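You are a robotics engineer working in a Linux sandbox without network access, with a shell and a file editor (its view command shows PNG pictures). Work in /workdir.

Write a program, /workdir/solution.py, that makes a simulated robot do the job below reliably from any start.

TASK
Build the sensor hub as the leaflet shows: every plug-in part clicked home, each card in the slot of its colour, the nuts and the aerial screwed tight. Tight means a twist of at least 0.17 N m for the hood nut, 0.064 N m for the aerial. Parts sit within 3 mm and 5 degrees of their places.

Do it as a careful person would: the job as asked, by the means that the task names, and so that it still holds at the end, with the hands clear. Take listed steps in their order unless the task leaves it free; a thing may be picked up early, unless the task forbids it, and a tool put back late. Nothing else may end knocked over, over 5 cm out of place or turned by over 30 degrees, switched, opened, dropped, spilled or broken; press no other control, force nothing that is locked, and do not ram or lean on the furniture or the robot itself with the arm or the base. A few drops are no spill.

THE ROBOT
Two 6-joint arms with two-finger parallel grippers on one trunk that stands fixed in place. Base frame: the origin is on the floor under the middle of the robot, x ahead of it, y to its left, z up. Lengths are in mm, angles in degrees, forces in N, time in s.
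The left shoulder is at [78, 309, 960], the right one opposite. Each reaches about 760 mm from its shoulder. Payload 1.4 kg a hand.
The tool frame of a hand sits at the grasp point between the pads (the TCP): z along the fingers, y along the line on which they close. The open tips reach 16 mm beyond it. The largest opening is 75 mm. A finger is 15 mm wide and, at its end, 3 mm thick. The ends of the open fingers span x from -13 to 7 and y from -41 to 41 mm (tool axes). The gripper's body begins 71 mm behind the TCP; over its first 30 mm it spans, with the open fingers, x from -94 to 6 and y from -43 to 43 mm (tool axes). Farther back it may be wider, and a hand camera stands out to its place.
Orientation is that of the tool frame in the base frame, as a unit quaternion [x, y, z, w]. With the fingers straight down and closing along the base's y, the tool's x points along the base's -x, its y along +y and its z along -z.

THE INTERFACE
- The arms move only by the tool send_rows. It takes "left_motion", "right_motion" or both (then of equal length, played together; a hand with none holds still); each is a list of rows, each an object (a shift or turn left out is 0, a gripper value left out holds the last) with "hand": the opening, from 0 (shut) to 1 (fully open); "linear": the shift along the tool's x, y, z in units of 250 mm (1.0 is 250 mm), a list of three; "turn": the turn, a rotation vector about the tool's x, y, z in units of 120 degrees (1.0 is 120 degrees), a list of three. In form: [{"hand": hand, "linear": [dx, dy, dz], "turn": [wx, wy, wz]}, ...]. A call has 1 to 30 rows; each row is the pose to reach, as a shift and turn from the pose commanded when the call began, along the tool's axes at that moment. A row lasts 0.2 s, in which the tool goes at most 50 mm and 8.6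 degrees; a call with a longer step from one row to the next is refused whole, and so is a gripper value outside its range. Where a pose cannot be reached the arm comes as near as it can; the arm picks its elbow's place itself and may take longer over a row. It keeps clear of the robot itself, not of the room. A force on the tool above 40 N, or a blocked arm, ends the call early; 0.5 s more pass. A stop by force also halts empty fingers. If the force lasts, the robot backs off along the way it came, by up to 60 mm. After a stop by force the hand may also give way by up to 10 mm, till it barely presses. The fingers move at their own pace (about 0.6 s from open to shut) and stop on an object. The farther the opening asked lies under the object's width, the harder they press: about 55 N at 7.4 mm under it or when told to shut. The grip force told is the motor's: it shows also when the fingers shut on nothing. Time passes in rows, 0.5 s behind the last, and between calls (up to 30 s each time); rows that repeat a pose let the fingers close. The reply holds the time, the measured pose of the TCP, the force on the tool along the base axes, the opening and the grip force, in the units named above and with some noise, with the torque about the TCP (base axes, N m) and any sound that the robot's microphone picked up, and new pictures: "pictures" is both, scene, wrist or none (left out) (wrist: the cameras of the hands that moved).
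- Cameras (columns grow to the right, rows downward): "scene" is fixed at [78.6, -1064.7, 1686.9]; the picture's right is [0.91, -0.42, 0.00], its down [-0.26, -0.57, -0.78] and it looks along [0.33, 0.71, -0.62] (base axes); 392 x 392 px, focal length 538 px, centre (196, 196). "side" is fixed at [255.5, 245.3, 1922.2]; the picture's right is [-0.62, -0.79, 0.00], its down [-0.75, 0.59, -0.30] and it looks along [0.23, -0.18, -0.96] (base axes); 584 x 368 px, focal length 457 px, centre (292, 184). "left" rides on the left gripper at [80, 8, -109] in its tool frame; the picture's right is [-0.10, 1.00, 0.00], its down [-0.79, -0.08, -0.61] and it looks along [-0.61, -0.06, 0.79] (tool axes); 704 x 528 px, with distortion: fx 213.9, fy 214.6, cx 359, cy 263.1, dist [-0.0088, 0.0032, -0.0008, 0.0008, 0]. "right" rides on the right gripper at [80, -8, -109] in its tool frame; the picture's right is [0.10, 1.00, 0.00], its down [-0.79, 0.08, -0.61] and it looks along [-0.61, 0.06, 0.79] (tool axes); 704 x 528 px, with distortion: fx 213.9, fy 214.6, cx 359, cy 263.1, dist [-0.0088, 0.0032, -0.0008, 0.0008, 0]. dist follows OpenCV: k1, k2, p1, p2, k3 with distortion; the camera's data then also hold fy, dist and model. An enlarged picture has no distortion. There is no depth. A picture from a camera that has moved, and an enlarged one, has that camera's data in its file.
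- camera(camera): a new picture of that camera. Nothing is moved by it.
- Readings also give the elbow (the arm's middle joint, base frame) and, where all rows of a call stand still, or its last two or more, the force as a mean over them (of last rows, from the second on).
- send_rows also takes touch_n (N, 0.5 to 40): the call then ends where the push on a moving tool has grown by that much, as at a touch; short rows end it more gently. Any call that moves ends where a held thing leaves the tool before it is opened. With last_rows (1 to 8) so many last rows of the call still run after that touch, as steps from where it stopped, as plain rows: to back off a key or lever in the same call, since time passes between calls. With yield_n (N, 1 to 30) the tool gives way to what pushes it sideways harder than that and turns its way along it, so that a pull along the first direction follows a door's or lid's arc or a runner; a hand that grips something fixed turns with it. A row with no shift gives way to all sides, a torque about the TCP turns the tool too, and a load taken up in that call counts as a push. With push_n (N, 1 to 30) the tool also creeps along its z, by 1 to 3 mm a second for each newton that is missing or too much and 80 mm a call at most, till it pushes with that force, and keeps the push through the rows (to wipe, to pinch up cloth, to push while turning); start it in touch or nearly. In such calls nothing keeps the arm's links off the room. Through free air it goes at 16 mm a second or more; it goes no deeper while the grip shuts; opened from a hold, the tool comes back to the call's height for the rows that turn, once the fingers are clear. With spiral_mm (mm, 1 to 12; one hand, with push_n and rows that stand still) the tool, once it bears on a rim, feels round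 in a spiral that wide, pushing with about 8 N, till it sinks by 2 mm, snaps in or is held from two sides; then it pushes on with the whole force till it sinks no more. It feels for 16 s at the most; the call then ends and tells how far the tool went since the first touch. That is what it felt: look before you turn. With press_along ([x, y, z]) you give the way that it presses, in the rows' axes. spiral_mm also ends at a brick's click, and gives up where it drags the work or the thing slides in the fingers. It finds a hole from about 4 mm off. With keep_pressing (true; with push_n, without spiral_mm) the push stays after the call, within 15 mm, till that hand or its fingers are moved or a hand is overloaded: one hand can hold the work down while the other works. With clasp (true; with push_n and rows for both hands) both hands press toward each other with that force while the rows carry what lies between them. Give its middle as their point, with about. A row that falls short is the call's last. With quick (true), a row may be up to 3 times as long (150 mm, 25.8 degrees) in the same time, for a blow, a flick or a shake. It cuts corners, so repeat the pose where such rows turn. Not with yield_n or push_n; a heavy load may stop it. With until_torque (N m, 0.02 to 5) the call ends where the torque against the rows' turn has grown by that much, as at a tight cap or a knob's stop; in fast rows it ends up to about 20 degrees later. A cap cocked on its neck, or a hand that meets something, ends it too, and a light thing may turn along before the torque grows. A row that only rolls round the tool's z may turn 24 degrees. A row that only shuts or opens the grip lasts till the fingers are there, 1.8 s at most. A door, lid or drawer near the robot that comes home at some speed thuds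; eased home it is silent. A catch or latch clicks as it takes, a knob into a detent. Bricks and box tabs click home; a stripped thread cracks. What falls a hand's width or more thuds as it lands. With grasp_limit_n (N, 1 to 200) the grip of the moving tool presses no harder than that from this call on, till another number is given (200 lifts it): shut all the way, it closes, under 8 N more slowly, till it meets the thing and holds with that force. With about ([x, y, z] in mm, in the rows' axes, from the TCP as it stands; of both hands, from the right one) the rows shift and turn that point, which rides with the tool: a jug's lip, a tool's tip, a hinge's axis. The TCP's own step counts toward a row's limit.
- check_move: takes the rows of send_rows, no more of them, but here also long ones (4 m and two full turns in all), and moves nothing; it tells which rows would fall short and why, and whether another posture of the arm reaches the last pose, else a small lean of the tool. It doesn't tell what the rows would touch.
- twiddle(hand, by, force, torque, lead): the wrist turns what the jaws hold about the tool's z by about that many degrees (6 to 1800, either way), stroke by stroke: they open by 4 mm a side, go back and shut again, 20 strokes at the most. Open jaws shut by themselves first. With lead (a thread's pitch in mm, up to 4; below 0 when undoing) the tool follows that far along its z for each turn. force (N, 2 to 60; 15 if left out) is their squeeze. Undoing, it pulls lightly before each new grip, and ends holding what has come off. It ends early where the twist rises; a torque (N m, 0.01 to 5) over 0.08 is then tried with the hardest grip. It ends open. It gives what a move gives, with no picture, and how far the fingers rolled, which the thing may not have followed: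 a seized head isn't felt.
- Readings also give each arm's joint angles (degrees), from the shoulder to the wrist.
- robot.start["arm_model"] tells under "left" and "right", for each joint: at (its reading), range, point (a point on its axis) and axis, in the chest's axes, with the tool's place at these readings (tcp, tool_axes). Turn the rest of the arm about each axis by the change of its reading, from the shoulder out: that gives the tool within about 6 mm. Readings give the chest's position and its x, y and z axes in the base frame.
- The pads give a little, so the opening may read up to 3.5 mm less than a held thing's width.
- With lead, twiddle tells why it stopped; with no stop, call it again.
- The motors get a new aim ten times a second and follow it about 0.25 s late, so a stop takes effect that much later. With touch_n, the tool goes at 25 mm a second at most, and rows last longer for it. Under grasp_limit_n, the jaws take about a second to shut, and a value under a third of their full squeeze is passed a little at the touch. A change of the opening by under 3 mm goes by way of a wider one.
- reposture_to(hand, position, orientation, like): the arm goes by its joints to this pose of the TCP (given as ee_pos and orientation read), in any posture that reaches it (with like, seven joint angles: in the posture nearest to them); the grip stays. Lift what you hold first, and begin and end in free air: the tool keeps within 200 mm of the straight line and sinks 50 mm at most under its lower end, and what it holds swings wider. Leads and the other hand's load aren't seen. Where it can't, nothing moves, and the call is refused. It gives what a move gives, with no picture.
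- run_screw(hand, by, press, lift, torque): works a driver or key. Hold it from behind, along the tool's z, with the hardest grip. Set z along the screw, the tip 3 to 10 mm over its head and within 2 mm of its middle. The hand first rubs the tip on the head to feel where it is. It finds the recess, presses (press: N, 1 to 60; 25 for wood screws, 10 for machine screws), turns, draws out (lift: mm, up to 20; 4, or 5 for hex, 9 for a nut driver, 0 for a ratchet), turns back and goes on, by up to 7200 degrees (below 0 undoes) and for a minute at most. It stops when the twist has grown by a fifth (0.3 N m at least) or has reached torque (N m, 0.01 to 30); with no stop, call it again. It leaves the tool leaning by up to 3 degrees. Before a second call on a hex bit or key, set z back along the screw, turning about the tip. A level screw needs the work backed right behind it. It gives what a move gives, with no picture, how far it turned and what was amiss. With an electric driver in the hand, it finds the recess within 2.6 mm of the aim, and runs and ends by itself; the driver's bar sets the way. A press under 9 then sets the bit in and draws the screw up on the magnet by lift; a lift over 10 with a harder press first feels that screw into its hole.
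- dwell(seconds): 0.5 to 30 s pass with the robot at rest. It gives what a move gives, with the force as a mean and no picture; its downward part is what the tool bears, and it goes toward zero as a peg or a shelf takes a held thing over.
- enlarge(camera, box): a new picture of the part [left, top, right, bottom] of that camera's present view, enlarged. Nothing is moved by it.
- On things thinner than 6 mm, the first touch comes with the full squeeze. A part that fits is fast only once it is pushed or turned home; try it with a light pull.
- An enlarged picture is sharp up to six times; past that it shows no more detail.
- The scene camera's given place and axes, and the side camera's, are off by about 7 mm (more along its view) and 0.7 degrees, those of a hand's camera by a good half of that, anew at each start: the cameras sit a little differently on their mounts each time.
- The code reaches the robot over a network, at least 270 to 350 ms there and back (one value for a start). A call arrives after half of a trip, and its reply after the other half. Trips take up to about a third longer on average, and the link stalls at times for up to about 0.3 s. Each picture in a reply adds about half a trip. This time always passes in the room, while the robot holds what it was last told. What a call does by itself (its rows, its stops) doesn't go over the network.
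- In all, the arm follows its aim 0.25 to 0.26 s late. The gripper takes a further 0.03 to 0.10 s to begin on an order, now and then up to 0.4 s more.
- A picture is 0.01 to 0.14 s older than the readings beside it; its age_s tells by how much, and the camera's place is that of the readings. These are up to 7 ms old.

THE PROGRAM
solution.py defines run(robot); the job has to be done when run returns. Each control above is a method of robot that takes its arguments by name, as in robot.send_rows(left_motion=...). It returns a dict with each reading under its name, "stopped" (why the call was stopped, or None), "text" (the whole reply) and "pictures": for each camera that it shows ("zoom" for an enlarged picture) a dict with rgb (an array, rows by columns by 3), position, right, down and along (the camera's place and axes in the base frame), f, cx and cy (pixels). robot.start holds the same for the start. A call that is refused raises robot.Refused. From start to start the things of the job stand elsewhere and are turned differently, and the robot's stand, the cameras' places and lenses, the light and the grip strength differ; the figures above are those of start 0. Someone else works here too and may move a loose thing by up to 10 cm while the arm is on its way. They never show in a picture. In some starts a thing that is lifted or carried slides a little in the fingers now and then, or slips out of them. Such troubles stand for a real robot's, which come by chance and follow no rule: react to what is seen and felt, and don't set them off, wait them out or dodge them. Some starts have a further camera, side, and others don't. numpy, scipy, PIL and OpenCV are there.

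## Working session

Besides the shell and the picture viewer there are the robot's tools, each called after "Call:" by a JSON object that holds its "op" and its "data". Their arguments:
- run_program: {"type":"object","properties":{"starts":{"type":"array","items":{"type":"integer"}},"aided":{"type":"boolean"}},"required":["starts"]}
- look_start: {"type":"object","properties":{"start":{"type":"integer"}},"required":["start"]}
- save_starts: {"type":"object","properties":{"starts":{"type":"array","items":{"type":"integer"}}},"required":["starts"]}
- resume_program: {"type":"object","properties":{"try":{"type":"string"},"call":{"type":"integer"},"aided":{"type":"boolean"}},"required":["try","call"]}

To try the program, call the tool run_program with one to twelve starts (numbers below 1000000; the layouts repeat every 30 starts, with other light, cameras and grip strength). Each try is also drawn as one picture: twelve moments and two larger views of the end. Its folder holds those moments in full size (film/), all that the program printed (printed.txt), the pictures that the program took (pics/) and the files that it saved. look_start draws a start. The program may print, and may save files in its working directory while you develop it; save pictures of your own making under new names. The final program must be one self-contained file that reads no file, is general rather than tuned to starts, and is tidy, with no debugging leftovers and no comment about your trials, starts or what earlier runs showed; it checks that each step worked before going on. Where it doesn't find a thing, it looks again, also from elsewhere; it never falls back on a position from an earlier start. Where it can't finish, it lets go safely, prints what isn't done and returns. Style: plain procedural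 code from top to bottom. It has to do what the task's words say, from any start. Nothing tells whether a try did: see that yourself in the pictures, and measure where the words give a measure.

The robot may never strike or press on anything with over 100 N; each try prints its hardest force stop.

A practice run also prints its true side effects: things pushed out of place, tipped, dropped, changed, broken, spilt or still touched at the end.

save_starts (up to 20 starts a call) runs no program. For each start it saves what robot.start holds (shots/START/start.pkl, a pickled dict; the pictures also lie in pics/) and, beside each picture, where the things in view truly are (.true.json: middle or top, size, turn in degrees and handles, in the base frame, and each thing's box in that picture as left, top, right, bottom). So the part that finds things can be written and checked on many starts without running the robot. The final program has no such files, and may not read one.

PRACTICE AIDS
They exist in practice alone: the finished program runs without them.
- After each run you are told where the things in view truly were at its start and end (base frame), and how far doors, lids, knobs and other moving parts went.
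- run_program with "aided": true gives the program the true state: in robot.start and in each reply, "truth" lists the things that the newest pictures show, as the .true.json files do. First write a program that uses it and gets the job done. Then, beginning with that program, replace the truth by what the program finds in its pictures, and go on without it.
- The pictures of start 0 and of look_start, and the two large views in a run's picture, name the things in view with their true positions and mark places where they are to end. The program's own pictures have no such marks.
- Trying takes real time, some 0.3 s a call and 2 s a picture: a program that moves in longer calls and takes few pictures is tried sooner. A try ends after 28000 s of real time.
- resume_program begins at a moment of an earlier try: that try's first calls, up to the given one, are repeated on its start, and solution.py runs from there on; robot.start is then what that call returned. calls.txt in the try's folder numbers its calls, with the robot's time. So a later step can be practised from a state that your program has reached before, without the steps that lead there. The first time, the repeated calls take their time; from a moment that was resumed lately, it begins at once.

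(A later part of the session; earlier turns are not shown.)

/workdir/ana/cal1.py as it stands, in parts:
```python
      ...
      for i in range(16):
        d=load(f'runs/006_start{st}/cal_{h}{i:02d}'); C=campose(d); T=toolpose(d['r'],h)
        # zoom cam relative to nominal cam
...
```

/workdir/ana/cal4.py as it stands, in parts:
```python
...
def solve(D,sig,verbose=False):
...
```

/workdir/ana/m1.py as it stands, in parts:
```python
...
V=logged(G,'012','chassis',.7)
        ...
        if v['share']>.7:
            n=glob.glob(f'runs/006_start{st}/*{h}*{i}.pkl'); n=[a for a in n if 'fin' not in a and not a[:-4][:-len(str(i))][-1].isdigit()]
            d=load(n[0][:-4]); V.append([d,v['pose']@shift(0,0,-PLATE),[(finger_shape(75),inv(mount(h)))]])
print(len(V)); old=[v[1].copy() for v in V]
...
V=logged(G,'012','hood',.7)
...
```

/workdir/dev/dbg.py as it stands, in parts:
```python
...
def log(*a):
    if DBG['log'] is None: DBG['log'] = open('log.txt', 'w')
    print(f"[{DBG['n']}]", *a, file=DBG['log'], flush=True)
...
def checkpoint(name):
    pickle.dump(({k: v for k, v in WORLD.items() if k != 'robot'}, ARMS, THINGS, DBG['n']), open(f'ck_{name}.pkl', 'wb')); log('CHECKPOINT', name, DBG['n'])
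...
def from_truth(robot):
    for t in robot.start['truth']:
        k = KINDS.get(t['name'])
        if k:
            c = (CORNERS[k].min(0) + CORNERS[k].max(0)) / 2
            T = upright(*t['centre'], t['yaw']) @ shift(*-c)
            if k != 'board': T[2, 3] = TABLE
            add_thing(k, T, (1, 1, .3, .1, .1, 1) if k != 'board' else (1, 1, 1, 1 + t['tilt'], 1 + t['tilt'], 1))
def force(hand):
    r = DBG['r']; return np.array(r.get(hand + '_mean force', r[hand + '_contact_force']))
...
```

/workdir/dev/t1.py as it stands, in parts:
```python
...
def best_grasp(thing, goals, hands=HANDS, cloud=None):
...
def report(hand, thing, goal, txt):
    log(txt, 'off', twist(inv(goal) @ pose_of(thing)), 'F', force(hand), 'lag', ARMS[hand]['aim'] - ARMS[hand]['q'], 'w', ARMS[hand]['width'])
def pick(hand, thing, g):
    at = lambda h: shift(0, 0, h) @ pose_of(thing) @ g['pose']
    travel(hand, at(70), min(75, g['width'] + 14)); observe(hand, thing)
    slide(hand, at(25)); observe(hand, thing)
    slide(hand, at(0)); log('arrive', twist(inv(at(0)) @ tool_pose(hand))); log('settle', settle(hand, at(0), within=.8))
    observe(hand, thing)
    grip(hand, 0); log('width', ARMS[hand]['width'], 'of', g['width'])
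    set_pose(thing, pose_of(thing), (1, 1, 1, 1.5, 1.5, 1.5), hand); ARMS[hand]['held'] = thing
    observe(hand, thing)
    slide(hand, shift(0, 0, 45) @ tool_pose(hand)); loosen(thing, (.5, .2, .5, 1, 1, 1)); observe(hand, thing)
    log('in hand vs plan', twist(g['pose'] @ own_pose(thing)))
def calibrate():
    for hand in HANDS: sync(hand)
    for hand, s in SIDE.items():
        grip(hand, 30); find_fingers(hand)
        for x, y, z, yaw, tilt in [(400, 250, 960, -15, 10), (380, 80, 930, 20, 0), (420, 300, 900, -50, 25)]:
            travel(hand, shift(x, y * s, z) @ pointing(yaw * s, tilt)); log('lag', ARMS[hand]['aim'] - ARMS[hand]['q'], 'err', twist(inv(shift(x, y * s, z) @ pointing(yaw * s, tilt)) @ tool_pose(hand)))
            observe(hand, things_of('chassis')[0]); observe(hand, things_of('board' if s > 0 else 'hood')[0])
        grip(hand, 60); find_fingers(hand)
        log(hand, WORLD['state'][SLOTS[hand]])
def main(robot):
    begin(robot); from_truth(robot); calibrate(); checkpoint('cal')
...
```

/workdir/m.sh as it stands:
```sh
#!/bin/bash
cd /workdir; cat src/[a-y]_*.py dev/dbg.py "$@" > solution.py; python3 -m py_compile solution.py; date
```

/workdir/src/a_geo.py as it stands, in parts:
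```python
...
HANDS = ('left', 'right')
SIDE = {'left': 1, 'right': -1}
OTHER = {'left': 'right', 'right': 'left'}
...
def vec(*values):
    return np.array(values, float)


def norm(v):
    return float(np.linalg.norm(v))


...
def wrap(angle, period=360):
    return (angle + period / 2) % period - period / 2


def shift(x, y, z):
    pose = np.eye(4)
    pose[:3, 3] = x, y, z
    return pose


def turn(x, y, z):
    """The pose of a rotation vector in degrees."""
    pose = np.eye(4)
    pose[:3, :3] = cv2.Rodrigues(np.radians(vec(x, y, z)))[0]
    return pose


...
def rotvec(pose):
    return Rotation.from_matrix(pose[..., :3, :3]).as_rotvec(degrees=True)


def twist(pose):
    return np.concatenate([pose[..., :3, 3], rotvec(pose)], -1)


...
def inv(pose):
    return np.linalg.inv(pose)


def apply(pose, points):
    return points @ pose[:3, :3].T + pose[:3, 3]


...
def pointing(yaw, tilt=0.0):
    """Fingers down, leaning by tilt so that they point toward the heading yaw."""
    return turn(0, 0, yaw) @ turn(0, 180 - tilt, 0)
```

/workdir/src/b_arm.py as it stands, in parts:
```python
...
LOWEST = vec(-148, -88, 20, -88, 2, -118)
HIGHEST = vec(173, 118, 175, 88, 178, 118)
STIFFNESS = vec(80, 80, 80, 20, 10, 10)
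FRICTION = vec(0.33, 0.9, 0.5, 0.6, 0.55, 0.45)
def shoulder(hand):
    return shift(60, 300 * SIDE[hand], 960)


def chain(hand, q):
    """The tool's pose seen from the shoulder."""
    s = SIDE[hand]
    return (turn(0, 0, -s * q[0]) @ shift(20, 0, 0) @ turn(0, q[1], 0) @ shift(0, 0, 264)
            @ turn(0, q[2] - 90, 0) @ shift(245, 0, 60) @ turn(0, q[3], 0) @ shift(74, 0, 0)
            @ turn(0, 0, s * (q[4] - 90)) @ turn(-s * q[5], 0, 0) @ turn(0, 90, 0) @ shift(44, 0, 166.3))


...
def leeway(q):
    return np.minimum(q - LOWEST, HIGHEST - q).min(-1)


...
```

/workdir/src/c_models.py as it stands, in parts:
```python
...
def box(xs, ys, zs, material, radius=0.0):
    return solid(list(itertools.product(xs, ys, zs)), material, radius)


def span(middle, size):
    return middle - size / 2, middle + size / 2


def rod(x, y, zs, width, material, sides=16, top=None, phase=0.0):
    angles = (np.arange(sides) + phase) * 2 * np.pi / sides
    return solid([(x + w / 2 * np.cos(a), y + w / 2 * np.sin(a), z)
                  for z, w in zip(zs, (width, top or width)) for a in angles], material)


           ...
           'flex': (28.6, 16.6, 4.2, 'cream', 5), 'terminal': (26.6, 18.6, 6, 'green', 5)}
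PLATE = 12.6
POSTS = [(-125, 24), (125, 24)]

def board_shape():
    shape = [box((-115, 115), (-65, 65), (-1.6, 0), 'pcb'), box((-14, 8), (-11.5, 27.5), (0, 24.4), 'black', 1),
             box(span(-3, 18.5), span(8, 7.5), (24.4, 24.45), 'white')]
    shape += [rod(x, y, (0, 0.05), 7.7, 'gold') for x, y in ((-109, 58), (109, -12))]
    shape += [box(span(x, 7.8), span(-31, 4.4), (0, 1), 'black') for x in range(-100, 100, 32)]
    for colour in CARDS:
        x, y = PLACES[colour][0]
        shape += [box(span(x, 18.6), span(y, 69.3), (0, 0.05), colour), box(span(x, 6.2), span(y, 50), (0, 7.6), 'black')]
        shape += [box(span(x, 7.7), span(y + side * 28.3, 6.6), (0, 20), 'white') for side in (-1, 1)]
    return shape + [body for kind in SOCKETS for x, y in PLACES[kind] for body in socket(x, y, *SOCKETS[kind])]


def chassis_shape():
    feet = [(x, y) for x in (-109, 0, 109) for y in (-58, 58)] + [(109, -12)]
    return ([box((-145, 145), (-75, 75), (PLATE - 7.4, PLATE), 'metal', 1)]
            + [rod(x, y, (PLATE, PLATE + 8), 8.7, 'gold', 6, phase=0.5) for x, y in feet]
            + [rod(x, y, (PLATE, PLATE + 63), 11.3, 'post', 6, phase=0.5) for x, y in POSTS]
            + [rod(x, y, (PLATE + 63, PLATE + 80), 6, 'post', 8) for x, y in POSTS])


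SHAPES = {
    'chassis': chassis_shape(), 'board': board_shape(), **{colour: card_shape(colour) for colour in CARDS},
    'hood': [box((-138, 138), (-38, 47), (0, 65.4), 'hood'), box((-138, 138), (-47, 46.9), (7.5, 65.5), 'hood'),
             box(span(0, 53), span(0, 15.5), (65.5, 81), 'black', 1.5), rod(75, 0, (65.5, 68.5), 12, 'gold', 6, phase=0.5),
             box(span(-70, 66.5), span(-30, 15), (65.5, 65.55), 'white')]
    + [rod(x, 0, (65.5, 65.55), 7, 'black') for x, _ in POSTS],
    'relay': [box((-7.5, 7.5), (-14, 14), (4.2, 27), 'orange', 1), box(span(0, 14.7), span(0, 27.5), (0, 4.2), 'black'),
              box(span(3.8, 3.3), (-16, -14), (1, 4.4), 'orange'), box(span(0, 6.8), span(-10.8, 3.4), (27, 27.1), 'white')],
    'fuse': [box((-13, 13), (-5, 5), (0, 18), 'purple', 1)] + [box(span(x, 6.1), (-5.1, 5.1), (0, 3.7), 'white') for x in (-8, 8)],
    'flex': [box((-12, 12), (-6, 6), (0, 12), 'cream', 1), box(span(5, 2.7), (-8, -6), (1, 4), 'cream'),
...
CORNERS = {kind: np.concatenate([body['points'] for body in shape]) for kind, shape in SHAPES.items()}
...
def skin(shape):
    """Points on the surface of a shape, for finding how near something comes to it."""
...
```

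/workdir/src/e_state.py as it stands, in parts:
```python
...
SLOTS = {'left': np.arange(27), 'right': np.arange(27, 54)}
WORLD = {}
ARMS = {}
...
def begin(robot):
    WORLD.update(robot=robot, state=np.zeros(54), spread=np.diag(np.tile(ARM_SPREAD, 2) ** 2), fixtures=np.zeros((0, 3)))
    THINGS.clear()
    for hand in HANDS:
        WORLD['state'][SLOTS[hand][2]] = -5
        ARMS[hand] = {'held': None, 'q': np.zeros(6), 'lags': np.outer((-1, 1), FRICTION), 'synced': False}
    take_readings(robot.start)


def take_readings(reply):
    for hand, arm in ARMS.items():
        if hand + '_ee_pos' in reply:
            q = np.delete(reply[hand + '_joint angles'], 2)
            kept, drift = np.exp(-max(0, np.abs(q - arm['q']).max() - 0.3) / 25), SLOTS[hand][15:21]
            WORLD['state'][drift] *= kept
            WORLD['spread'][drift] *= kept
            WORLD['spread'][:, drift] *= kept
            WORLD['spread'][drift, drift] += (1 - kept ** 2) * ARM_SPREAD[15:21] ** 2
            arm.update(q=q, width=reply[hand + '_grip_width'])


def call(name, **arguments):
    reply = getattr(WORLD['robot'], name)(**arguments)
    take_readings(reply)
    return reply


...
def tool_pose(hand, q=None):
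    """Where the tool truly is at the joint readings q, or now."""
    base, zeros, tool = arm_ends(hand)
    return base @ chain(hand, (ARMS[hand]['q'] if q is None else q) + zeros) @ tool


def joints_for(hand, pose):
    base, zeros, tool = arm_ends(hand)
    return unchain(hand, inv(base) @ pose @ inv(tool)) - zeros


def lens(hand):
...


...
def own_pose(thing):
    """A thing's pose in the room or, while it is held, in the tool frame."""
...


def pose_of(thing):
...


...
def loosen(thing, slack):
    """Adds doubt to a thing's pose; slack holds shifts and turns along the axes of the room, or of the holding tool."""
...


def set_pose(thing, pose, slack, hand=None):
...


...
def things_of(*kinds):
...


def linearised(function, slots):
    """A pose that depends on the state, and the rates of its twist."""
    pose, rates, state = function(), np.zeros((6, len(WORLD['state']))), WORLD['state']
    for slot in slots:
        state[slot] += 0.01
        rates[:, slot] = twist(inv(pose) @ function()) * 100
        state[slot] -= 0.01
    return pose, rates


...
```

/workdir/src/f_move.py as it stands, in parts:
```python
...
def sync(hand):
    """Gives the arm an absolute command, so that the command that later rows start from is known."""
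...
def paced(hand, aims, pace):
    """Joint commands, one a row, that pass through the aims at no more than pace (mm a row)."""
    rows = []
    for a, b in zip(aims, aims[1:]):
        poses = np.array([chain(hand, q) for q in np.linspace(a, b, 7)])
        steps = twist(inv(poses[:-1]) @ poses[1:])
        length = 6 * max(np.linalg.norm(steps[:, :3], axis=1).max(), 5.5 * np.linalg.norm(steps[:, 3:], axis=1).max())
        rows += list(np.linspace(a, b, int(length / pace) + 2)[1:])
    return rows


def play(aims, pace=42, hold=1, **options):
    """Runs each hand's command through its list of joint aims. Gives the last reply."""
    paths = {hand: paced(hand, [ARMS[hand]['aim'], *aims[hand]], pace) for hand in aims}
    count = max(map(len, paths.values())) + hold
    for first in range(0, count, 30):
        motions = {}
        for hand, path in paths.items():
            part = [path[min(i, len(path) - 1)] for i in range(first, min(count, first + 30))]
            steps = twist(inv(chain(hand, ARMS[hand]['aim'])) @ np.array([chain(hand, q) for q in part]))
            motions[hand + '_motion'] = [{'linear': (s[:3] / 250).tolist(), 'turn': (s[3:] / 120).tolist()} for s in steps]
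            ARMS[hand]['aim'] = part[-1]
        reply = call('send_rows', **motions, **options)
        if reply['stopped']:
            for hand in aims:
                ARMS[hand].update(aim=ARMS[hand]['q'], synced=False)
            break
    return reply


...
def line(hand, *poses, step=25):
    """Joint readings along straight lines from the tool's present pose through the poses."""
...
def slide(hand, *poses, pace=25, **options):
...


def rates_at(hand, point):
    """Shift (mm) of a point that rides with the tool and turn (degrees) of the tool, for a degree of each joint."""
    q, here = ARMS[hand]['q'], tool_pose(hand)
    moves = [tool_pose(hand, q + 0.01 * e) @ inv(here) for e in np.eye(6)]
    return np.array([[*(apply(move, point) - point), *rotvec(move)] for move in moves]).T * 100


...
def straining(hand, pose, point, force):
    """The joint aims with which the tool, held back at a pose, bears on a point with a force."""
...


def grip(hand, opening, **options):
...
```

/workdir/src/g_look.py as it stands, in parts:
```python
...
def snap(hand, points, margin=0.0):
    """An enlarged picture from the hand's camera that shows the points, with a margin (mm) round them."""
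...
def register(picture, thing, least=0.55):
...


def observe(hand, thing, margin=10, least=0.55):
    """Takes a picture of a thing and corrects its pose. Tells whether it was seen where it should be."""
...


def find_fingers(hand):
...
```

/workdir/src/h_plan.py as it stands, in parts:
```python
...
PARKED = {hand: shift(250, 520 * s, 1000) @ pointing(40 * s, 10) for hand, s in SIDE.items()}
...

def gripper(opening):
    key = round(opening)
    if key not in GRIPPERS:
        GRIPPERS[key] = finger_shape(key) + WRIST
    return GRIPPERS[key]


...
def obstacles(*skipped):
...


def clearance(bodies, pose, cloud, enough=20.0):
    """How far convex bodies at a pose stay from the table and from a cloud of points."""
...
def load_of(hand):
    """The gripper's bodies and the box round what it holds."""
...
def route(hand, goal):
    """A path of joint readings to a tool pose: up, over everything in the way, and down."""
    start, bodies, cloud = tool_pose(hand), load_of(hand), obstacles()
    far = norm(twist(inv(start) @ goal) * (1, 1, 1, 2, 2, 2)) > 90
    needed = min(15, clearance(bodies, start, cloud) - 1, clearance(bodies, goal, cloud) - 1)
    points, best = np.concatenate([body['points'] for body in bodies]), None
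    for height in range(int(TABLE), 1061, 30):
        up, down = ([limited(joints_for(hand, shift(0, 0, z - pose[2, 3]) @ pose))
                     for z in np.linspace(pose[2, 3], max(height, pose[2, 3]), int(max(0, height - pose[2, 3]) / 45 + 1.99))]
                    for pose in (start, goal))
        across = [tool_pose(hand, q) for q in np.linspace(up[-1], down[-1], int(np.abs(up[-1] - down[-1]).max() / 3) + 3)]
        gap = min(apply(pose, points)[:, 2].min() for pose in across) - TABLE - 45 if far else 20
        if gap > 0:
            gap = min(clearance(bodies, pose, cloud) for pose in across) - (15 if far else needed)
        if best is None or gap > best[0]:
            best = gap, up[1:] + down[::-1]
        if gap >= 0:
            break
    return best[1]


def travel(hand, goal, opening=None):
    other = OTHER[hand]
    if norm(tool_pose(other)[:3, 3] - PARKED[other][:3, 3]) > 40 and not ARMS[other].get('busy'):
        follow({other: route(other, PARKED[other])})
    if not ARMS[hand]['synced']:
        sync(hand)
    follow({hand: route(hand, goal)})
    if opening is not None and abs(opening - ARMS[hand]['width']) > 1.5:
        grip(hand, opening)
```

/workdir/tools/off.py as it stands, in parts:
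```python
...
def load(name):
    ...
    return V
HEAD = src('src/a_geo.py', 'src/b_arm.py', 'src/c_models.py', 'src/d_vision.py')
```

View /workdir/v/a.png

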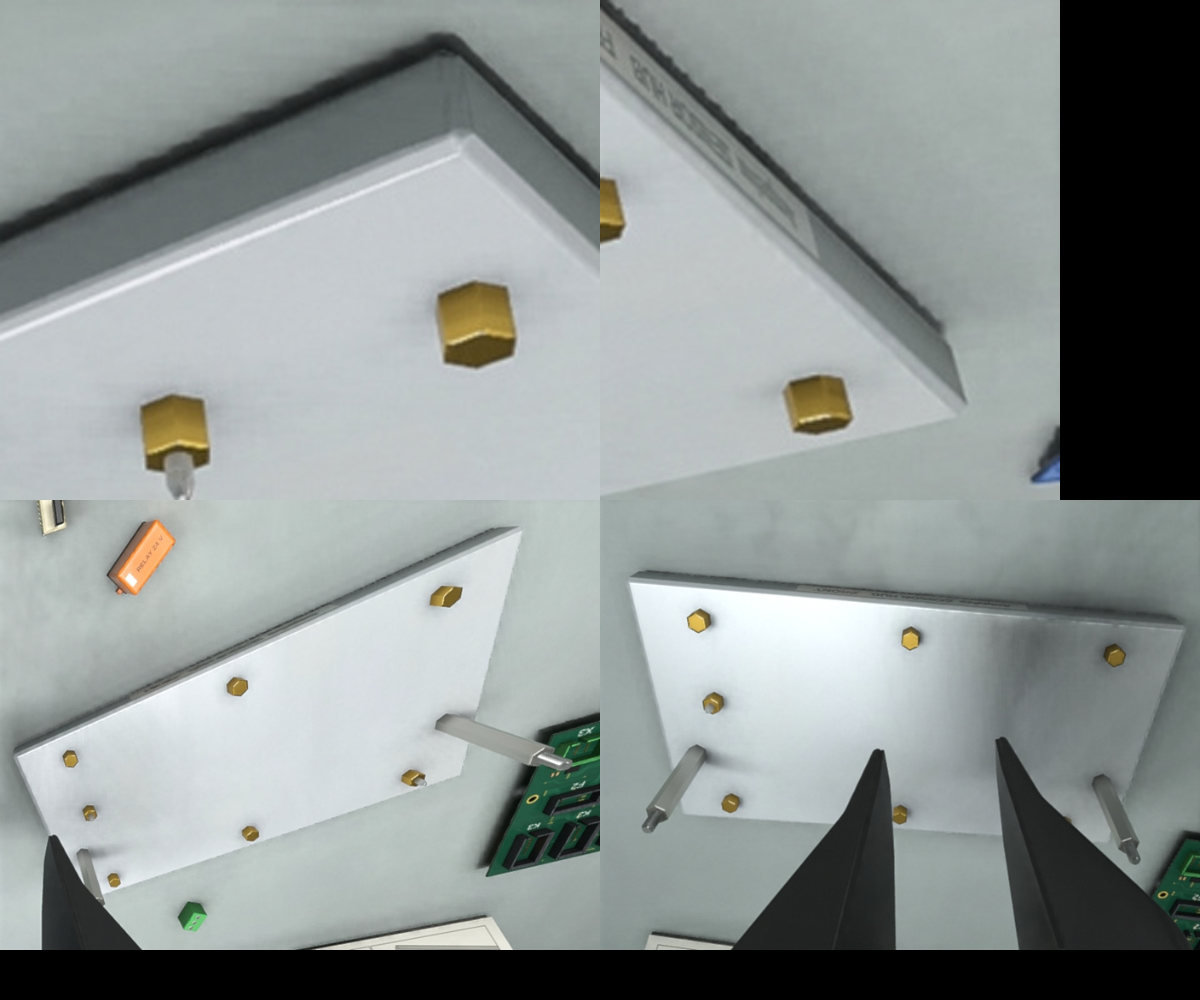

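```bash
cd /workdir; export OMP_NUM_THREADS=1 OPENBLAS_NUM_THREADS=1; python3 - <<'E'
s=open('ana/m1.py').read()
i=s.index("            n=glob.glob"); j=s.index("; V.append([d,v['pose']")
s=s[:i]+"            d=load(f'runs/006_start{st}/cal_{h}{i:02d}')"+s[j:]
open('ana/m1.py','w').write(s)
E
python3 ana/m1.py
```

```text
39
share 0.92 share 0.91 share 0.88 share 0.87 share 0.88 share 0.79 share 0.86 share 0.90 share 0.92 share 0.88 share 0.93 share 0.88 share 0.87 share 0.88 share 0.83 share 0.91 share 0.89 share 0.91 share 0.89 share 0.92 share 0.87 share 0.88 share 0.91 share 0.89 share 0.82 share 0.83 share 0.92 share 0.86 share 0.89 share 0.90 share 0.87 share 0.82 share 0.90 share 0.88 share 0.82 share 0.80 share 0.92 share 0.88 share 0.88 
wy=149.67, sx=109.10, sy=57.90, py=-11.65, sh=9.03, sd=8.48, pinh=14.13, pind=3.62, pox=125.08, poy=24.25, pod=11.18, poh=63.53, sth=79.40, std=6.10
[np.float64(-0.6), np.float64(-0.4), np.float64(-0.2), np.float64(-1.9), np.float64(-1.0), np.float64(-2.9), np.float64(0.1), np.float64(-0.1), np.float64(-0.7), np.float64(-0.4), np.float64(-1.4), np.float64(-0.8), np.float64(-0.2), np.float64(-0.4), np.float64(-0.9), np.float64(-0.8), np.float64(-0.9), np.float64(-0.8), np.float64(0.1), np.float64(-0.2), np.float64(-0.0), np.float64(-1.3), np.float64(-0.5), np.float64(-0.5), np.float64(-1.5), np.float64(-2.0), np.float64(-1.0), np.float64(-1.5), np.float64(-0.1), np.float64(-0.3), np.float64(-0.3), np.float64(0.0), np.float64(-0.0), np.float64(-0.6), np.float64(-0.1), np.float64(-1.3), np.float64(-0.2), np.float64(-0.8), np.float64(-1.0)]
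0.7622739018087855
0.8681135225375626
0.8395061728395061
share 0.93 share 0.90 share 0.91 share 0.81 share 0.88 share 0.86 
y0=-46.73, y1=47.10, hh=65.05, fg=6.69?, hal=53.07, haw=16.01, hah=14.84, jx=75.05, jh=2.31, jd=12.31, js=10.85?, jsd=4.87, lx=-69.81, ll=67.11?, ly=-29.80, lw=14.69, hod=5.68, hx=125.20
```

```bash
cd /workdir; python3 - <<'E'
s=open('src/c_models.py').read()
i=s.index('def chassis_shape'); j=s.index('SHAPES = {')
s=s[:i]+'''def chassis_shape():
    feet = [(x, y) for x in (-109, 0, 109) for y in (-58, 58)] + [PINS[1]]
    return ([box((-145, 145), (-75, 75), (0, PLATE - 1), 'table'), box((-145, 145), (-75, 75), (PLATE - 1, PLATE), 'metal', 0.5)]
            + [rod(x, y, (PLATE, PLATE + 9), 8.5, 'gold', 6, phase=0.5) for x, y in feet]
            + [rod(x, y, (PLATE + 9, PLATE + 14.5), 3.7, 'post', 8) for x, y in PINS]
            + [rod(x, y, (PLATE, PLATE + 63.6), 11.2, 'post', 6, phase=0.5) for x, y in POSTS]
            + [rod(x, y, (PLATE + 63.6, PLATE + 79.5), 6, 'post', 8) for x, y in POSTS])


def hood_shape():
    return [box((-138, 138), (-38, 47), (0, 65.4), 'hood', 1), box((-138, 138), (-47, 46.9), (7.2, 65.5), 'hood', 1),
            box(span(0, 53), span(0, 16), (65.5, 80.5), 'black', 1.5), box(span(-70, 67), span(-30, 14.7), (65.5, 65.55), 'white'),
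            rod(75, 0, (65.5, 68), 12.2, 'gold', 6, phase=0.5), rod(75, 0, (68, 76.5), 5, 'gold', 8),
            *[rod(x, 0, (65.5, 65.55), 5.8, 'black') for x, _ in POSTS]]


'''+s[j:]
i=s.index("    'hood': [box"); j=s.index("    'relay': [box")
s=s[:i]+s[j:]
s=s.replace("'board': board_shape(), **{","'board': board_shape(), 'hood': hood_shape(),\n    **{")
s=s.replace("PLATE = 12.6\n","PLATE = 12.2\nPINS = [(-109, 58), (109, -12)]\n").replace("for x, y in ((-109, 58), (109, -12))]","for x, y in PINS]")
open('src/c_models.py','w').write(s)
s=open('src/e_state.py').read()
s=s.replace("'lags': np.outer((-1, 1), FRICTION), ","'sag': np.zeros(6), 'watching': False, ")
s=s.replace("""            q = np.delete(reply[hand + '_joint angles'], 2)
""","""            q = np.delete(reply[hand + '_joint angles'], 2).astype(float)
            place = apply(shoulder(hand), chain(hand, q)[:3, 3])
            rates = np.array([apply(shoulder(hand), chain(hand, q + 0.01 * e)[:3, 3]) - place for e in np.eye(6)]) * 100
            q += rates @ np.linalg.solve(rates.T @ rates + 30 * np.eye(3), reply[hand + '_ee_pos'] - place)
""")
open('src/e_state.py','w').write(s)
s=open('src/h_plan.py').read()
s=s[:s.index('def travel')]+'''def arm_points(hand):
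    """Points over an arm's gripper and along its links."""
    q = ARMS[hand]['q']
    elbow = apply(shoulder(hand) @ turn(0, 0, -SIDE[hand] * q[0]) @ shift(20, 0, 0) @ turn(0, q[1], 0), vec(0, 0, 264))
    links = np.linspace(elbow, apply(tool_pose(hand), vec(-80, 0, -166)), 12)
    links = (links[:, None] + 35 * np.vstack([np.eye(3), -np.eye(3)])).reshape(-1, 3)
    return np.concatenate([links, apply(tool_pose(hand), skin(load_of(hand))[::7])])


def park(hand):
    ARMS[hand]['watching'] = False
    if norm(tool_pose(hand)[:3, 3] - PARKED[hand][:3, 3]) > 40:
        travel(hand, PARKED[hand], alone=False)


def travel(hand, goal, opening=None, alone=True):
    """Goes to a pose through free air. Unless both hands are to work together, the other one makes way first."""
    if alone:
        park(OTHER[hand])
    if not ARMS[hand]['synced']:
        sync(hand)
    follow({hand: route(hand, goal)})
    if opening is not None and abs(opening - ARMS[hand]['width']) > 1.5:
        grip(hand, opening)


def viewpoint(hand, target, distance, steep=45, heading=None):
    """A tool pose from which the hand's camera sees a point past its own fingers and the other arm."""
    outward = np.degrees(np.arctan2(*(target - shoulder(hand)[:3, 3])[1::-1]))
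    options, other = [], arm_points(OTHER[hand])
    for yaw, tilt, far in itertools.product(outward + np.arange(-90, 91, 15), range(-20, 51, 10), distance * vec(1, 1.25, 1.6, 2.2)):
        aim = pointing(yaw, tilt)
        pose = shift(*target) @ aim @ inv(shift(*lens(hand)[:3, 3] + far * vec(-0.31, 0, 0.95)))
        q = joints_for(hand, pose)
        if leeway(q) > 3:
            options.append((far / distance * 2 + abs(tilt + 18 - steep) / 30 + abs(wrap(yaw - (outward if heading is None else heading))) / 60, pose))
    cloud = obstacles()
    for _, pose in sorted(options, key=lambda option: option[0]):
        sight = np.linspace((pose @ lens(hand))[:3, 3], target, 30)[:-int(1500 / distance)]
        if (clearance(load_of(hand), pose, cloud, 25) > 20 and clearance(load_of(hand), pose, other, 50) > 45
                and np.linalg.norm(sight[:, None] - other, axis=2).min() > 15):
            return pose
    return None
'''
s=s.replace("start, bodies, cloud = tool_pose(hand), load_of(hand), obstacles()","start, bodies, cloud = tool_pose(hand), load_of(hand), np.concatenate([obstacles(), arm_points(OTHER[hand])])")
s=s.replace("    return np.concatenate([links, apply(tool_pose(hand), skin(load_of(hand))[::7])])","""    edges = [np.linspace(body['points'][a], body['points'][b], 6) for body in load_of(hand) for a, b, _, _ in body['edges']]
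    return np.concatenate([links, apply(tool_pose(hand), np.concatenate(edges))])""")
open('src/h_plan.py','w').write(s)
s=open('src/f_move.py').read()
i=s.index('def play'); j=s.index('def line')
s=s[:i]+'''def play(rows, **options):
    """Runs each hand's command through its list of joint aims, one a row. Gives the last reply."""
    count = max(map(len, rows.values()))
    for first in range(0, count, 30):
        motions = {}
        for hand, aims in rows.items():
            part = [np.clip(aims[min(i, len(aims) - 1)], LOWEST - 2, HIGHEST + 1) for i in range(first, min(count, first + 30))]
            steps = twist(inv(chain(hand, ARMS[hand]['aim'])) @ np.array([chain(hand, q) for q in part]))
            motions[hand + '_motion'] = [{'linear': (s[:3] / 250).tolist(), 'turn': (s[3:] / 120).tolist()} for s in steps]
            ARMS[hand]['aim'] = part[-1]
        reply = call('send_rows', **motions, **options)
        if reply['stopped']:
            for hand in rows:
                ARMS[hand].update(aim=ARMS[hand]['q'], synced=False)
            break
    return reply


def follow(paths, pace=42, **options):
    """Takes each hand along a path of joint readings. The command leads each joint by its sag and its friction."""
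    rows = {}
    for hand, path in paths.items():
        q, aims = ARMS[hand]['q'], [ARMS[hand]['aim']]
        for goal in path:
            aims.append(goal + ARMS[hand]['sag'] + 0.8 * FRICTION * np.clip((goal - q) / 0.5, -1, 1))
            q = goal
        rows[hand] = paced(hand, aims, pace) + aims[-1:]
    return play(rows, **options)


'''+s[j:]
i=s.index('def rates_at'); j=s.index('def grip')
s=s[:i]+'''def straining(hand, point, force):
    """How far the command has to lead the joints for the tool to bear on a point with a force."""
    q, local = ARMS[hand]['q'], apply(inv(tool_pose(hand)), point)
    levers = np.array([apply(tool_pose(hand, q + 0.01 * e), local) - point for e in np.eye(6)]) * 100
    return np.degrees(np.degrees(levers @ force / 1000) / STIFFNESS)


def wiggle(hand, aims, size=1.5, **options):
    """Goes through the aims with a small tremor that dies away, so that no joint stays stuck by its friction."""
    aims = [aims[0]] * (len(aims) % 2) + list(aims) + [aims[-1]] * 6
    sizes = np.minimum(size, np.linspace(0.5 + 0.12 * len(aims), 0.6, len(aims))) * (-1) ** np.arange(len(aims))
    return play({hand: [aim + k * FRICTION * (1, 1, -1, 1, 1, 1) for aim, k in zip(aims, sizes)] + aims[-1:]}, **options)


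def miss_of(hand, pose, point):
    """How far off the pose the tool is: sideways at the point, in height, and in angle."""
    error = tool_pose(hand) @ inv(pose)
    off = apply(error, point) - point
    return norm(off[:2]), off[2], norm(rotvec(error))


def settle(hand, pose, within=0.6, tries=4, point=None):
    """Brings the tool to a pose nearby in free air, learning how far the joints sag there."""
    arm = ARMS[hand]
    for attempt in range(tries):
        path = line(hand, pose, step=5)
        wiggle(hand, [q + arm['sag'] for q in path + path[-1:] * (4 - len(path))])
        sideways, height, angle = miss_of(hand, pose, pose[:3, 3] if point is None else point)
        arm['sag'] += (0.9 if max(sideways, abs(height) / 2) > 1.5 else 0.5) * np.clip(arm['aim'] - arm['q'] - arm['sag'], -1, 1)
        if max(sideways, abs(height) / 2.5, angle) < within:
            return True
    return False


def bear(hand, pose, point, force, rows=8, size=1.5):
    """Moves a little way to a pose, trembling, and bears down on whatever holds the tool back with up to that force."""
    arm, strain = ARMS[hand], straining(hand, point, vec(0, 0, -force))
    path = [q + arm['sag'] for q in line(hand, pose, step=2)]
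    return wiggle(hand, path + [path[-1] + strain * min(1, (i + 1) / 5) for i in range(rows)], size)


'''+s[j:]
s=s.replace("rows += list(np.linspace(a, b, int(length / pace) + 2)[1:])","rows += list(np.linspace(a, b, int(length / pace) + 2)[1:])")
open('src/f_move.py','w').write(s)
E
python3 - <<'E'
s=open('/workdir/dev/t1.py').read()
s=s[:s.index('def pick')]+'''def pick(hand, thing, g):
    at = lambda h: shift(0, 0, h) @ pose_of(thing) @ g['pose']
    travel(hand, at(60), min(75, g['width'] + 14)); observe(hand, thing)
    settle(hand, at(22), 2, 2); observe(hand, thing)
    log('settle', settle(hand, at(0), 1), twist(inv(at(0)) @ tool_pose(hand)))
    grip(hand, 0); log('width', ARMS[hand]['width'], 'of', g['width'])
    set_pose(thing, pose_of(thing), (1, 1, 1, 1.5, 1.5, 1.5), hand); ARMS[hand]['held'] = thing
    slide(hand, shift(0, 0, 45) @ tool_pose(hand)); observe(hand, thing)
    log('in hand vs plan', twist(g['pose'] @ own_pose(thing)))
def release(hand, thing, opening):
    set_pose(thing, pose_of(thing), (1, 1, 1, 1, 1, 1)); ARMS[hand]['held'] = None; grip(hand, opening); ARMS[hand]['sag'] = np.zeros(6)
def calibrate():
    for hand in HANDS: sync(hand)
    for hand, s in SIDE.items():
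        grip(hand, 30); find_fingers(hand)
        for x, y, z, yaw, tilt in [(400, 250, 960, -15, 10), (380, 80, 930, 20, 0), (420, 300, 900, -50, 25)]:
            travel(hand, shift(x, y * s, z) @ pointing(yaw * s, tilt))
            observe(hand, things_of('chassis')[0]); observe(hand, things_of('board' if s > 0 else 'hood')[0])
        grip(hand, 75); find_fingers(hand)
        log(hand, WORLD['state'][SLOTS[hand]])
'''
open('/workdir/dev/t1.py','w').write(s)
E
cat > dev/t3.py <<'E'
def main(robot):
    begin(robot); from_truth(robot); calibrate(); checkpoint('cal')
    board, chassis = things_of('board')[0], things_of('chassis')[0]
    goal = lambda h=0: pose_of(chassis) @ shift(0, 0, PLATE + 10.6 + h)
    hand, g, _ = best_grasp(board, [goal()]); log(hand, g['width'], g['cost']); eye = OTHER[hand]
    pick(hand, board, g); checkpoint('held')
    tool = lambda h: goal(h) @ inv(own_pose(board))
    travel(hand, tool(90)); log(settle(hand, tool(85), 2), ARMS[hand]['sag'])
    travel(eye, viewpoint(eye, apply(goal(), vec(60 * SIDE[hand], 0, 10)), 260, 55), alone=False)
    def look():
        loosen(board, (.1, .1, .1, .2, .2, .2))
        for h in (hand, eye):
            p = snap(h, apply(pose_of(chassis), CORNERS['chassis']), 10); register(p, board); register(p, chassis)
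    for h in (45, 13, 12):
        look(); report(hand, board, goal(), 'seen')
        log('settle', settle(hand, tool(h), .6 if h < 20 else 1.5)); report(hand, board, goal(), f'at {h}')
    checkpoint('over')
    bear(hand, tool(0), goal()[:3, 3], 3); report(hand, board, goal(), 'borne'); look(); report(hand, board, goal(), 'seen')
    wiggle(hand, [ARMS[hand]['q'] + ARMS[hand]['sag'] * .3], 1)
    release(hand, board, g['width'] + 14)
    slide(hand, shift(0, 0, 60) @ tool_pose(hand)); look(); report(hand, board, goal(), 'free')
    checkpoint('board')
E
./m.sh dev/t1.py dev/t3.py
```

```text
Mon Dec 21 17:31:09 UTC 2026
```

Call:
{"op": "run_program", "data": {"starts": [16], "aided": true}}

```text
start 16: the program ran to its end; ended at 124 s after 65 calls; force stops 0; side effects: none; picture: runs/016_start16/film.png
truly, at the start (base frame, mm): hub chassis middle [462.0, 80.0, 786.0], turned -80.0 degrees; main board middle [551.0, 410.0, 765.0], turned -85.0 degrees; hub hood middle [549.0, -247.0, 780.0], turned -177.0 degrees; blue sensor card middle [325.0, 292.0, 744.0], turned -103.0 degrees; yellow sensor card middle [380.0, 585.0, 744.0], turned 113.0 degrees; red sensor card middle [434.0, 376.0, 752.0], turned -178.0 degrees; relay middle [287.0, 366.0, 753.0], turned 73.0 degrees; relay middle [328.0, 16.0, 753.0], turned 40.0 degrees; relay middle [279.0, 200.0, 753.0], turned -36.0 degrees; fuse carrier middle [336.0, 352.0, 749.0], turned -146.0 degrees; fuse carrier middle [296.0, 110.0, 749.0], turned 27.0 degrees; flex connector middle [424.0, -347.0, 759.0], turned 89.0 degrees; flex connector middle [352.0, -112.0, 759.0], turned 177.0 degrees; flex connector middle [293.0, -24.0, 759.0], turned 180.0 degrees; flex connector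 middle [467.0, -384.0, 759.0], turned -71.0 degrees; terminal plug middle [613.0, 55.0, 749.0], turned 154.0 degrees
truly, at the end (base frame, mm): hub chassis middle [462.0, 80.0, 786.0], turned -80.0 degrees; main board middle [462.0, 81.0, 779.0], turned -80.0 degrees; hub hood middle [549.0, -247.0, 780.0], turned -177.0 degrees; blue sensor card middle [325.0, 292.0, 744.0], turned -103.0 degrees; yellow sensor card middle [380.0, 585.0, 744.0], turned 113.0 degrees; red sensor card middle [434.0, 376.0, 752.0], turned -178.0 degrees; relay middle [287.0, 366.0, 753.0], turned 73.0 degrees; relay middle [328.0, 16.0, 753.0], turned 40.0 degrees; relay middle [279.0, 200.0, 753.0], turned -36.0 degrees; fuse carrier middle [336.0, 352.0, 749.0], turned -146.0 degrees; fuse carrier middle [296.0, 110.0, 749.0], turned 27.0 degrees; flex connector middle [424.0, -347.0, 759.0], turned 89.0 degrees; flex connector middle [352.0, -112.0, 759.0], turned 177.0 degrees; flex connector middle [293.0, -24.0, 759.0], turned 180.0 degrees; flex connector middle [467.0, -384.0, 759.0], turned -71.0 degrees; terminal plug middle [613.0, 55.0, 749.0], turned 154.0 degrees
```

```bash
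cd /workdir; cat runs/016*/log.txt | sed 's/ sd .*//' | cut -c1-200
```

```text
[4]    see p4 l None ok sh 0.85 chi 4 srch 86 d [ 1.4  3.  -0.3  0.5 -0.  -0.2]
[7]    see p7 l chassis ok sh 0.93 chi 3 srch 166 d [ 2.4  9.1  0.2 -0.7 -1.3  3. ]
[8]    see p8 l board ok sh 0.91 chi 2 srch 53 d [ 0.  -0.9 -3.  -0.2  0.   0.4]
[10]    see p10 l chassis ok sh 0.90 chi 3 srch 29 d [-1.3 -2.6  1.8 -0.1  0.5 -0.2]
[11]    see p11 l board ok sh 0.83 chi 1 srch 23 d [-0.5  1.3 -2.1 -0.  -0.1 -0. ]
[13]    see p13 l chassis ok sh 0.88 chi 3 srch 24 d [ 1.2 -0.4  2.3  0.2 -0.4  0.2]
[14]    see p14 l board ok sh 0.84 chi 1 srch 21 d [-0.6  0.3 -0.8 -0.1  0.   0. ]
[16]    see p16 l None ok sh 0.77 chi 5 srch 18 d [-0.1  0.1 -0.5  0.1 -0.2  0. ]
[16] left [-1.69 -2.82 -4.28  0.16 -0.12 -0.18  0.02 -0.21 -0.32  0.24  0.82 -3.06  0.62 -0.91 -0.42  0.03  0.22  0.29  0.04  0.18  0.14 -1.62 -3.58  0.19  0.22  0.2   0.49]
[18]    see p18 r None ok sh 0.92 chi 6 srch 86 d [ 4.6  0.3 -3.1  0.2  0.6 -0.4]
[21]    see p21 r chassis ok sh 0.88 chi 3 srch 197 d [-8.2  6.6  9.8  3.1  0.5  1.8]
[22]    see p22 r hood ok sh 0.93 chi 9 srch 25 d [ 1.1  1.  -4.6 -0.1  0.  -0.4]
[24]    see p24 r chassis ok sh 0.88 chi 1 srch 27 d [-0.5 -1.5  0.7 -0.1 -0.1  0. ]
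[25]    see p25 r hood ok sh 0.92 chi 8 srch 18 d [-1.2 -0.7 -3.8 -0.4 -0.1 -0.2]
[27]    see p27 r chassis ok sh 0.79 chi 3 srch 33 d [-0.9  0.4  4.7  0.1  0.5 -0.2]
[28]    see p28 r hood ok sh 0.92 chi 12 srch 18 d [-1.2  0.3 -2.7  0.2  0.2 -0.1]
[30]    see p30 r None ok sh 0.76 chi 9 srch 18 d [-0.3  0.1 -0.2 -0.1 -0.4  0. ]
[30] right [ 8.1   3.   -3.27  0.15  0.12 -0.13 -0.01 -0.14 -0.06  3.03  1.27  1.16 -1.38 -0.83  0.45 -0.17 -0.04  0.3   0.04  0.25 -0.2  -3.78 -0.15  3.54 -0.29 -0.12  0.3 ]
[30] CHECKPOINT cal 30
[30] left 39 0.0
[34]    see p34 l board ok sh 0.73 chi 4 srch 24 d [ 0.1 -1.9  1.2 -0.1  0.4 -0.3]
[36]    see p36 l board ok sh 0.78 chi 2 srch 15 d [-0.6  0.7  1.2  0.1  0.1  0. ]
[38] settle True [ 0.05 -0.87  1.03  0.34  0.07  0.03]
[39] width 39.6 of 39
[41]    see p41 l board ok sh 0.73 chi 1 srch 15 d [-0.2  0.9  0.6 -0.1 -0.1 -0. ]
[41] in hand vs plan [-0.7  -0.14 -0.89 -0.11 -0.14  0.11]
[41] CHECKPOINT held 41
[44] True [-0.14 -0.77 -0.43  0.28  0.27 -0.13]
[46]    see p46 l board ok sh 0.74 chi 0 srch 12 d [-0.1  0.1  0.2 -0.  -0.   0. ]
[46]    see p46 l chassis NO sh 0.00 chi -1 srch 18 d [-0.  0.  0. -0.  0. -0.]
[47]    see p47 r board ok sh 0.64 chi 5 srch 34 d [-3.2  3.   5.6  0.3  0.8 -0.4]
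[47]    see p47 r chassis ok sh 0.72 chi 16 srch 21 d [-1.2  1.9  4.8  0.5  0.1 -0.4]
[47] seen off [ 1.01 -1.01 81.19 -0.53  0.27  0.14] F [-1.3  0.2 -2. ] lag [-0.05 -0.75 -0.37  0.33  0.27 -0.14] w 39.6
[49] settle True
[49] at 45 off [-0.45  0.21 42.99 -0.15  0.07  0.39] F [-1.6  1.3 -1.4] lag [ 0.07 -0.57 -0.43  0.47  0.36 -0.16] w 39.6
[50]    see p50 l board ok sh 0.78 chi 0 srch 10 d [-0.2  0.   0.5  0.  -0.   0. ]
[50]    see p50 l chassis NO sh 0.00 chi -1 srch 14 d [ 0.  0.  0. -0. -0. -0.]
[51]    see p51 r board ok sh 0.65 chi 1 srch 18 d [-0.   0.8 -0.4  0.1  0.1 -0.2]
[51]    see p51 r chassis ok sh 0.78 chi 1 srch 15 d [ 0.7 -0.9  0.6  0.1  0.   0. ]
[51] seen off [-0.24  0.75 42.6  -0.13  0.15  0.28] F [-1.6  1.3 -1.4] lag [ 0.07 -0.57 -0.43  0.47  0.36 -0.16] w 39.6
[52] settle True
[52] at 13 off [-0.48  0.13 13.89  0.05 -0.15  0.17] F [ 1.6 -0.4 -2.4] lag [ 0.12 -0.14 -0.82  0.63  0.41 -0.09] w 39.6
[53]    see p53 l board ok sh 0.82 chi 1 srch 9 d [-0.2  0.1  0.1  0.2  0.   0. ]
[53]    see p53 l chassis NO sh 0.00 chi -1 srch 13 d [ 1.5 -2.6 -0.5 -0.1 -0.1 -0.5]
[54]    see p54 r board ok sh 0.68 chi 3 srch 16 d [ 0.1 -0.4 -0.5 -0.3  0.1 -0.1]
[54]    see p54 r chassis ok sh 0.79 chi 3 srch 14 d [ 0.7 -0.8  0.2  0.  -0.1 -0.1]
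[54] seen off [-0.51  0.   13.4  -0.08 -0.07  0.12] F [ 1.6 -0.4 -2.4] lag [ 0.12 -0.14 -0.82  0.63  0.41 -0.09] w 39.6
[57] settle True
[57] at 12 off [ 0.42  0.09 12.06 -0.01  0.04 -0.13] F [ 3.  -2.  -2.3] lag [-0.2  -0.71 -0.3   0.21  0.29  0.11] w 39.5
[57] CHECKPOINT over 57
[58] borne off [-0.6  -0.26  5.21 -0.1  -0.01  0.08] F [ 1.5 -2.1  4. ] lag [-0.09  0.76  0.35 -0.85 -0.08  0.07] w 39.5
[59]    see p59 l board NO sh 0.80 chi 153 srch 9 d [ 0.4  0.1 -4.8 -0.  -0.5 -0. ]
[59]    see p59 l chassis ok sh 0.92 chi 39 srch 13 d [ 2.1 -1.  -2.6 -0.2 -1.1  0.6]
[60]    see p60 r board NO sh 0.68 chi 245 srch 13 d [ 1.1 -0.4 -4.5  0.  -0.2 -0. ]
[60]    see p60 r chassis ok sh 0.74 chi 4 srch 12 d [ 0.5 -0.2 -0.   0.  -0.  -0.1]
[60] seen off [-1.5   0.31  4.99 -0.11  0.13 -0.05] F [ 1.5 -2.1  4. ] lag [-0.09  0.76  0.35 -0.85 -0.08  0.07] w 39.5
[64]    see p64 l board ok sh 0.80 chi 12 srch 15 d [-0.3 -1.3 -5.2 -0.6 -0.   0. ]
[64]    see p64 l chassis ok sh 0.86 chi 8 srch 10 d [ 0.9 -0.4 -2.  -0.5 -0.5  0.1]
[65]    see p65 r board ok sh 0.71 chi 45 srch 13 d [ 2.6  0.4 -3.9 -0.3 -0.3  0.2]
[65]    see p65 r chassis ok sh 0.77 chi 5 srch 12 d [ 0.7 -0.4  0.1  0.  -0.  -0.1]
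[65] free off [-1.61 -0.01  1.61 -0.41  0.18 -0.06] F [-0.4 -0.5 -1.1] lag [-0.03 -1.81  0.43  0.13 -0.01  0.03] w 53.5
[65] CHECKPOINT board 65
[65] CHECKPOINT end 65
```

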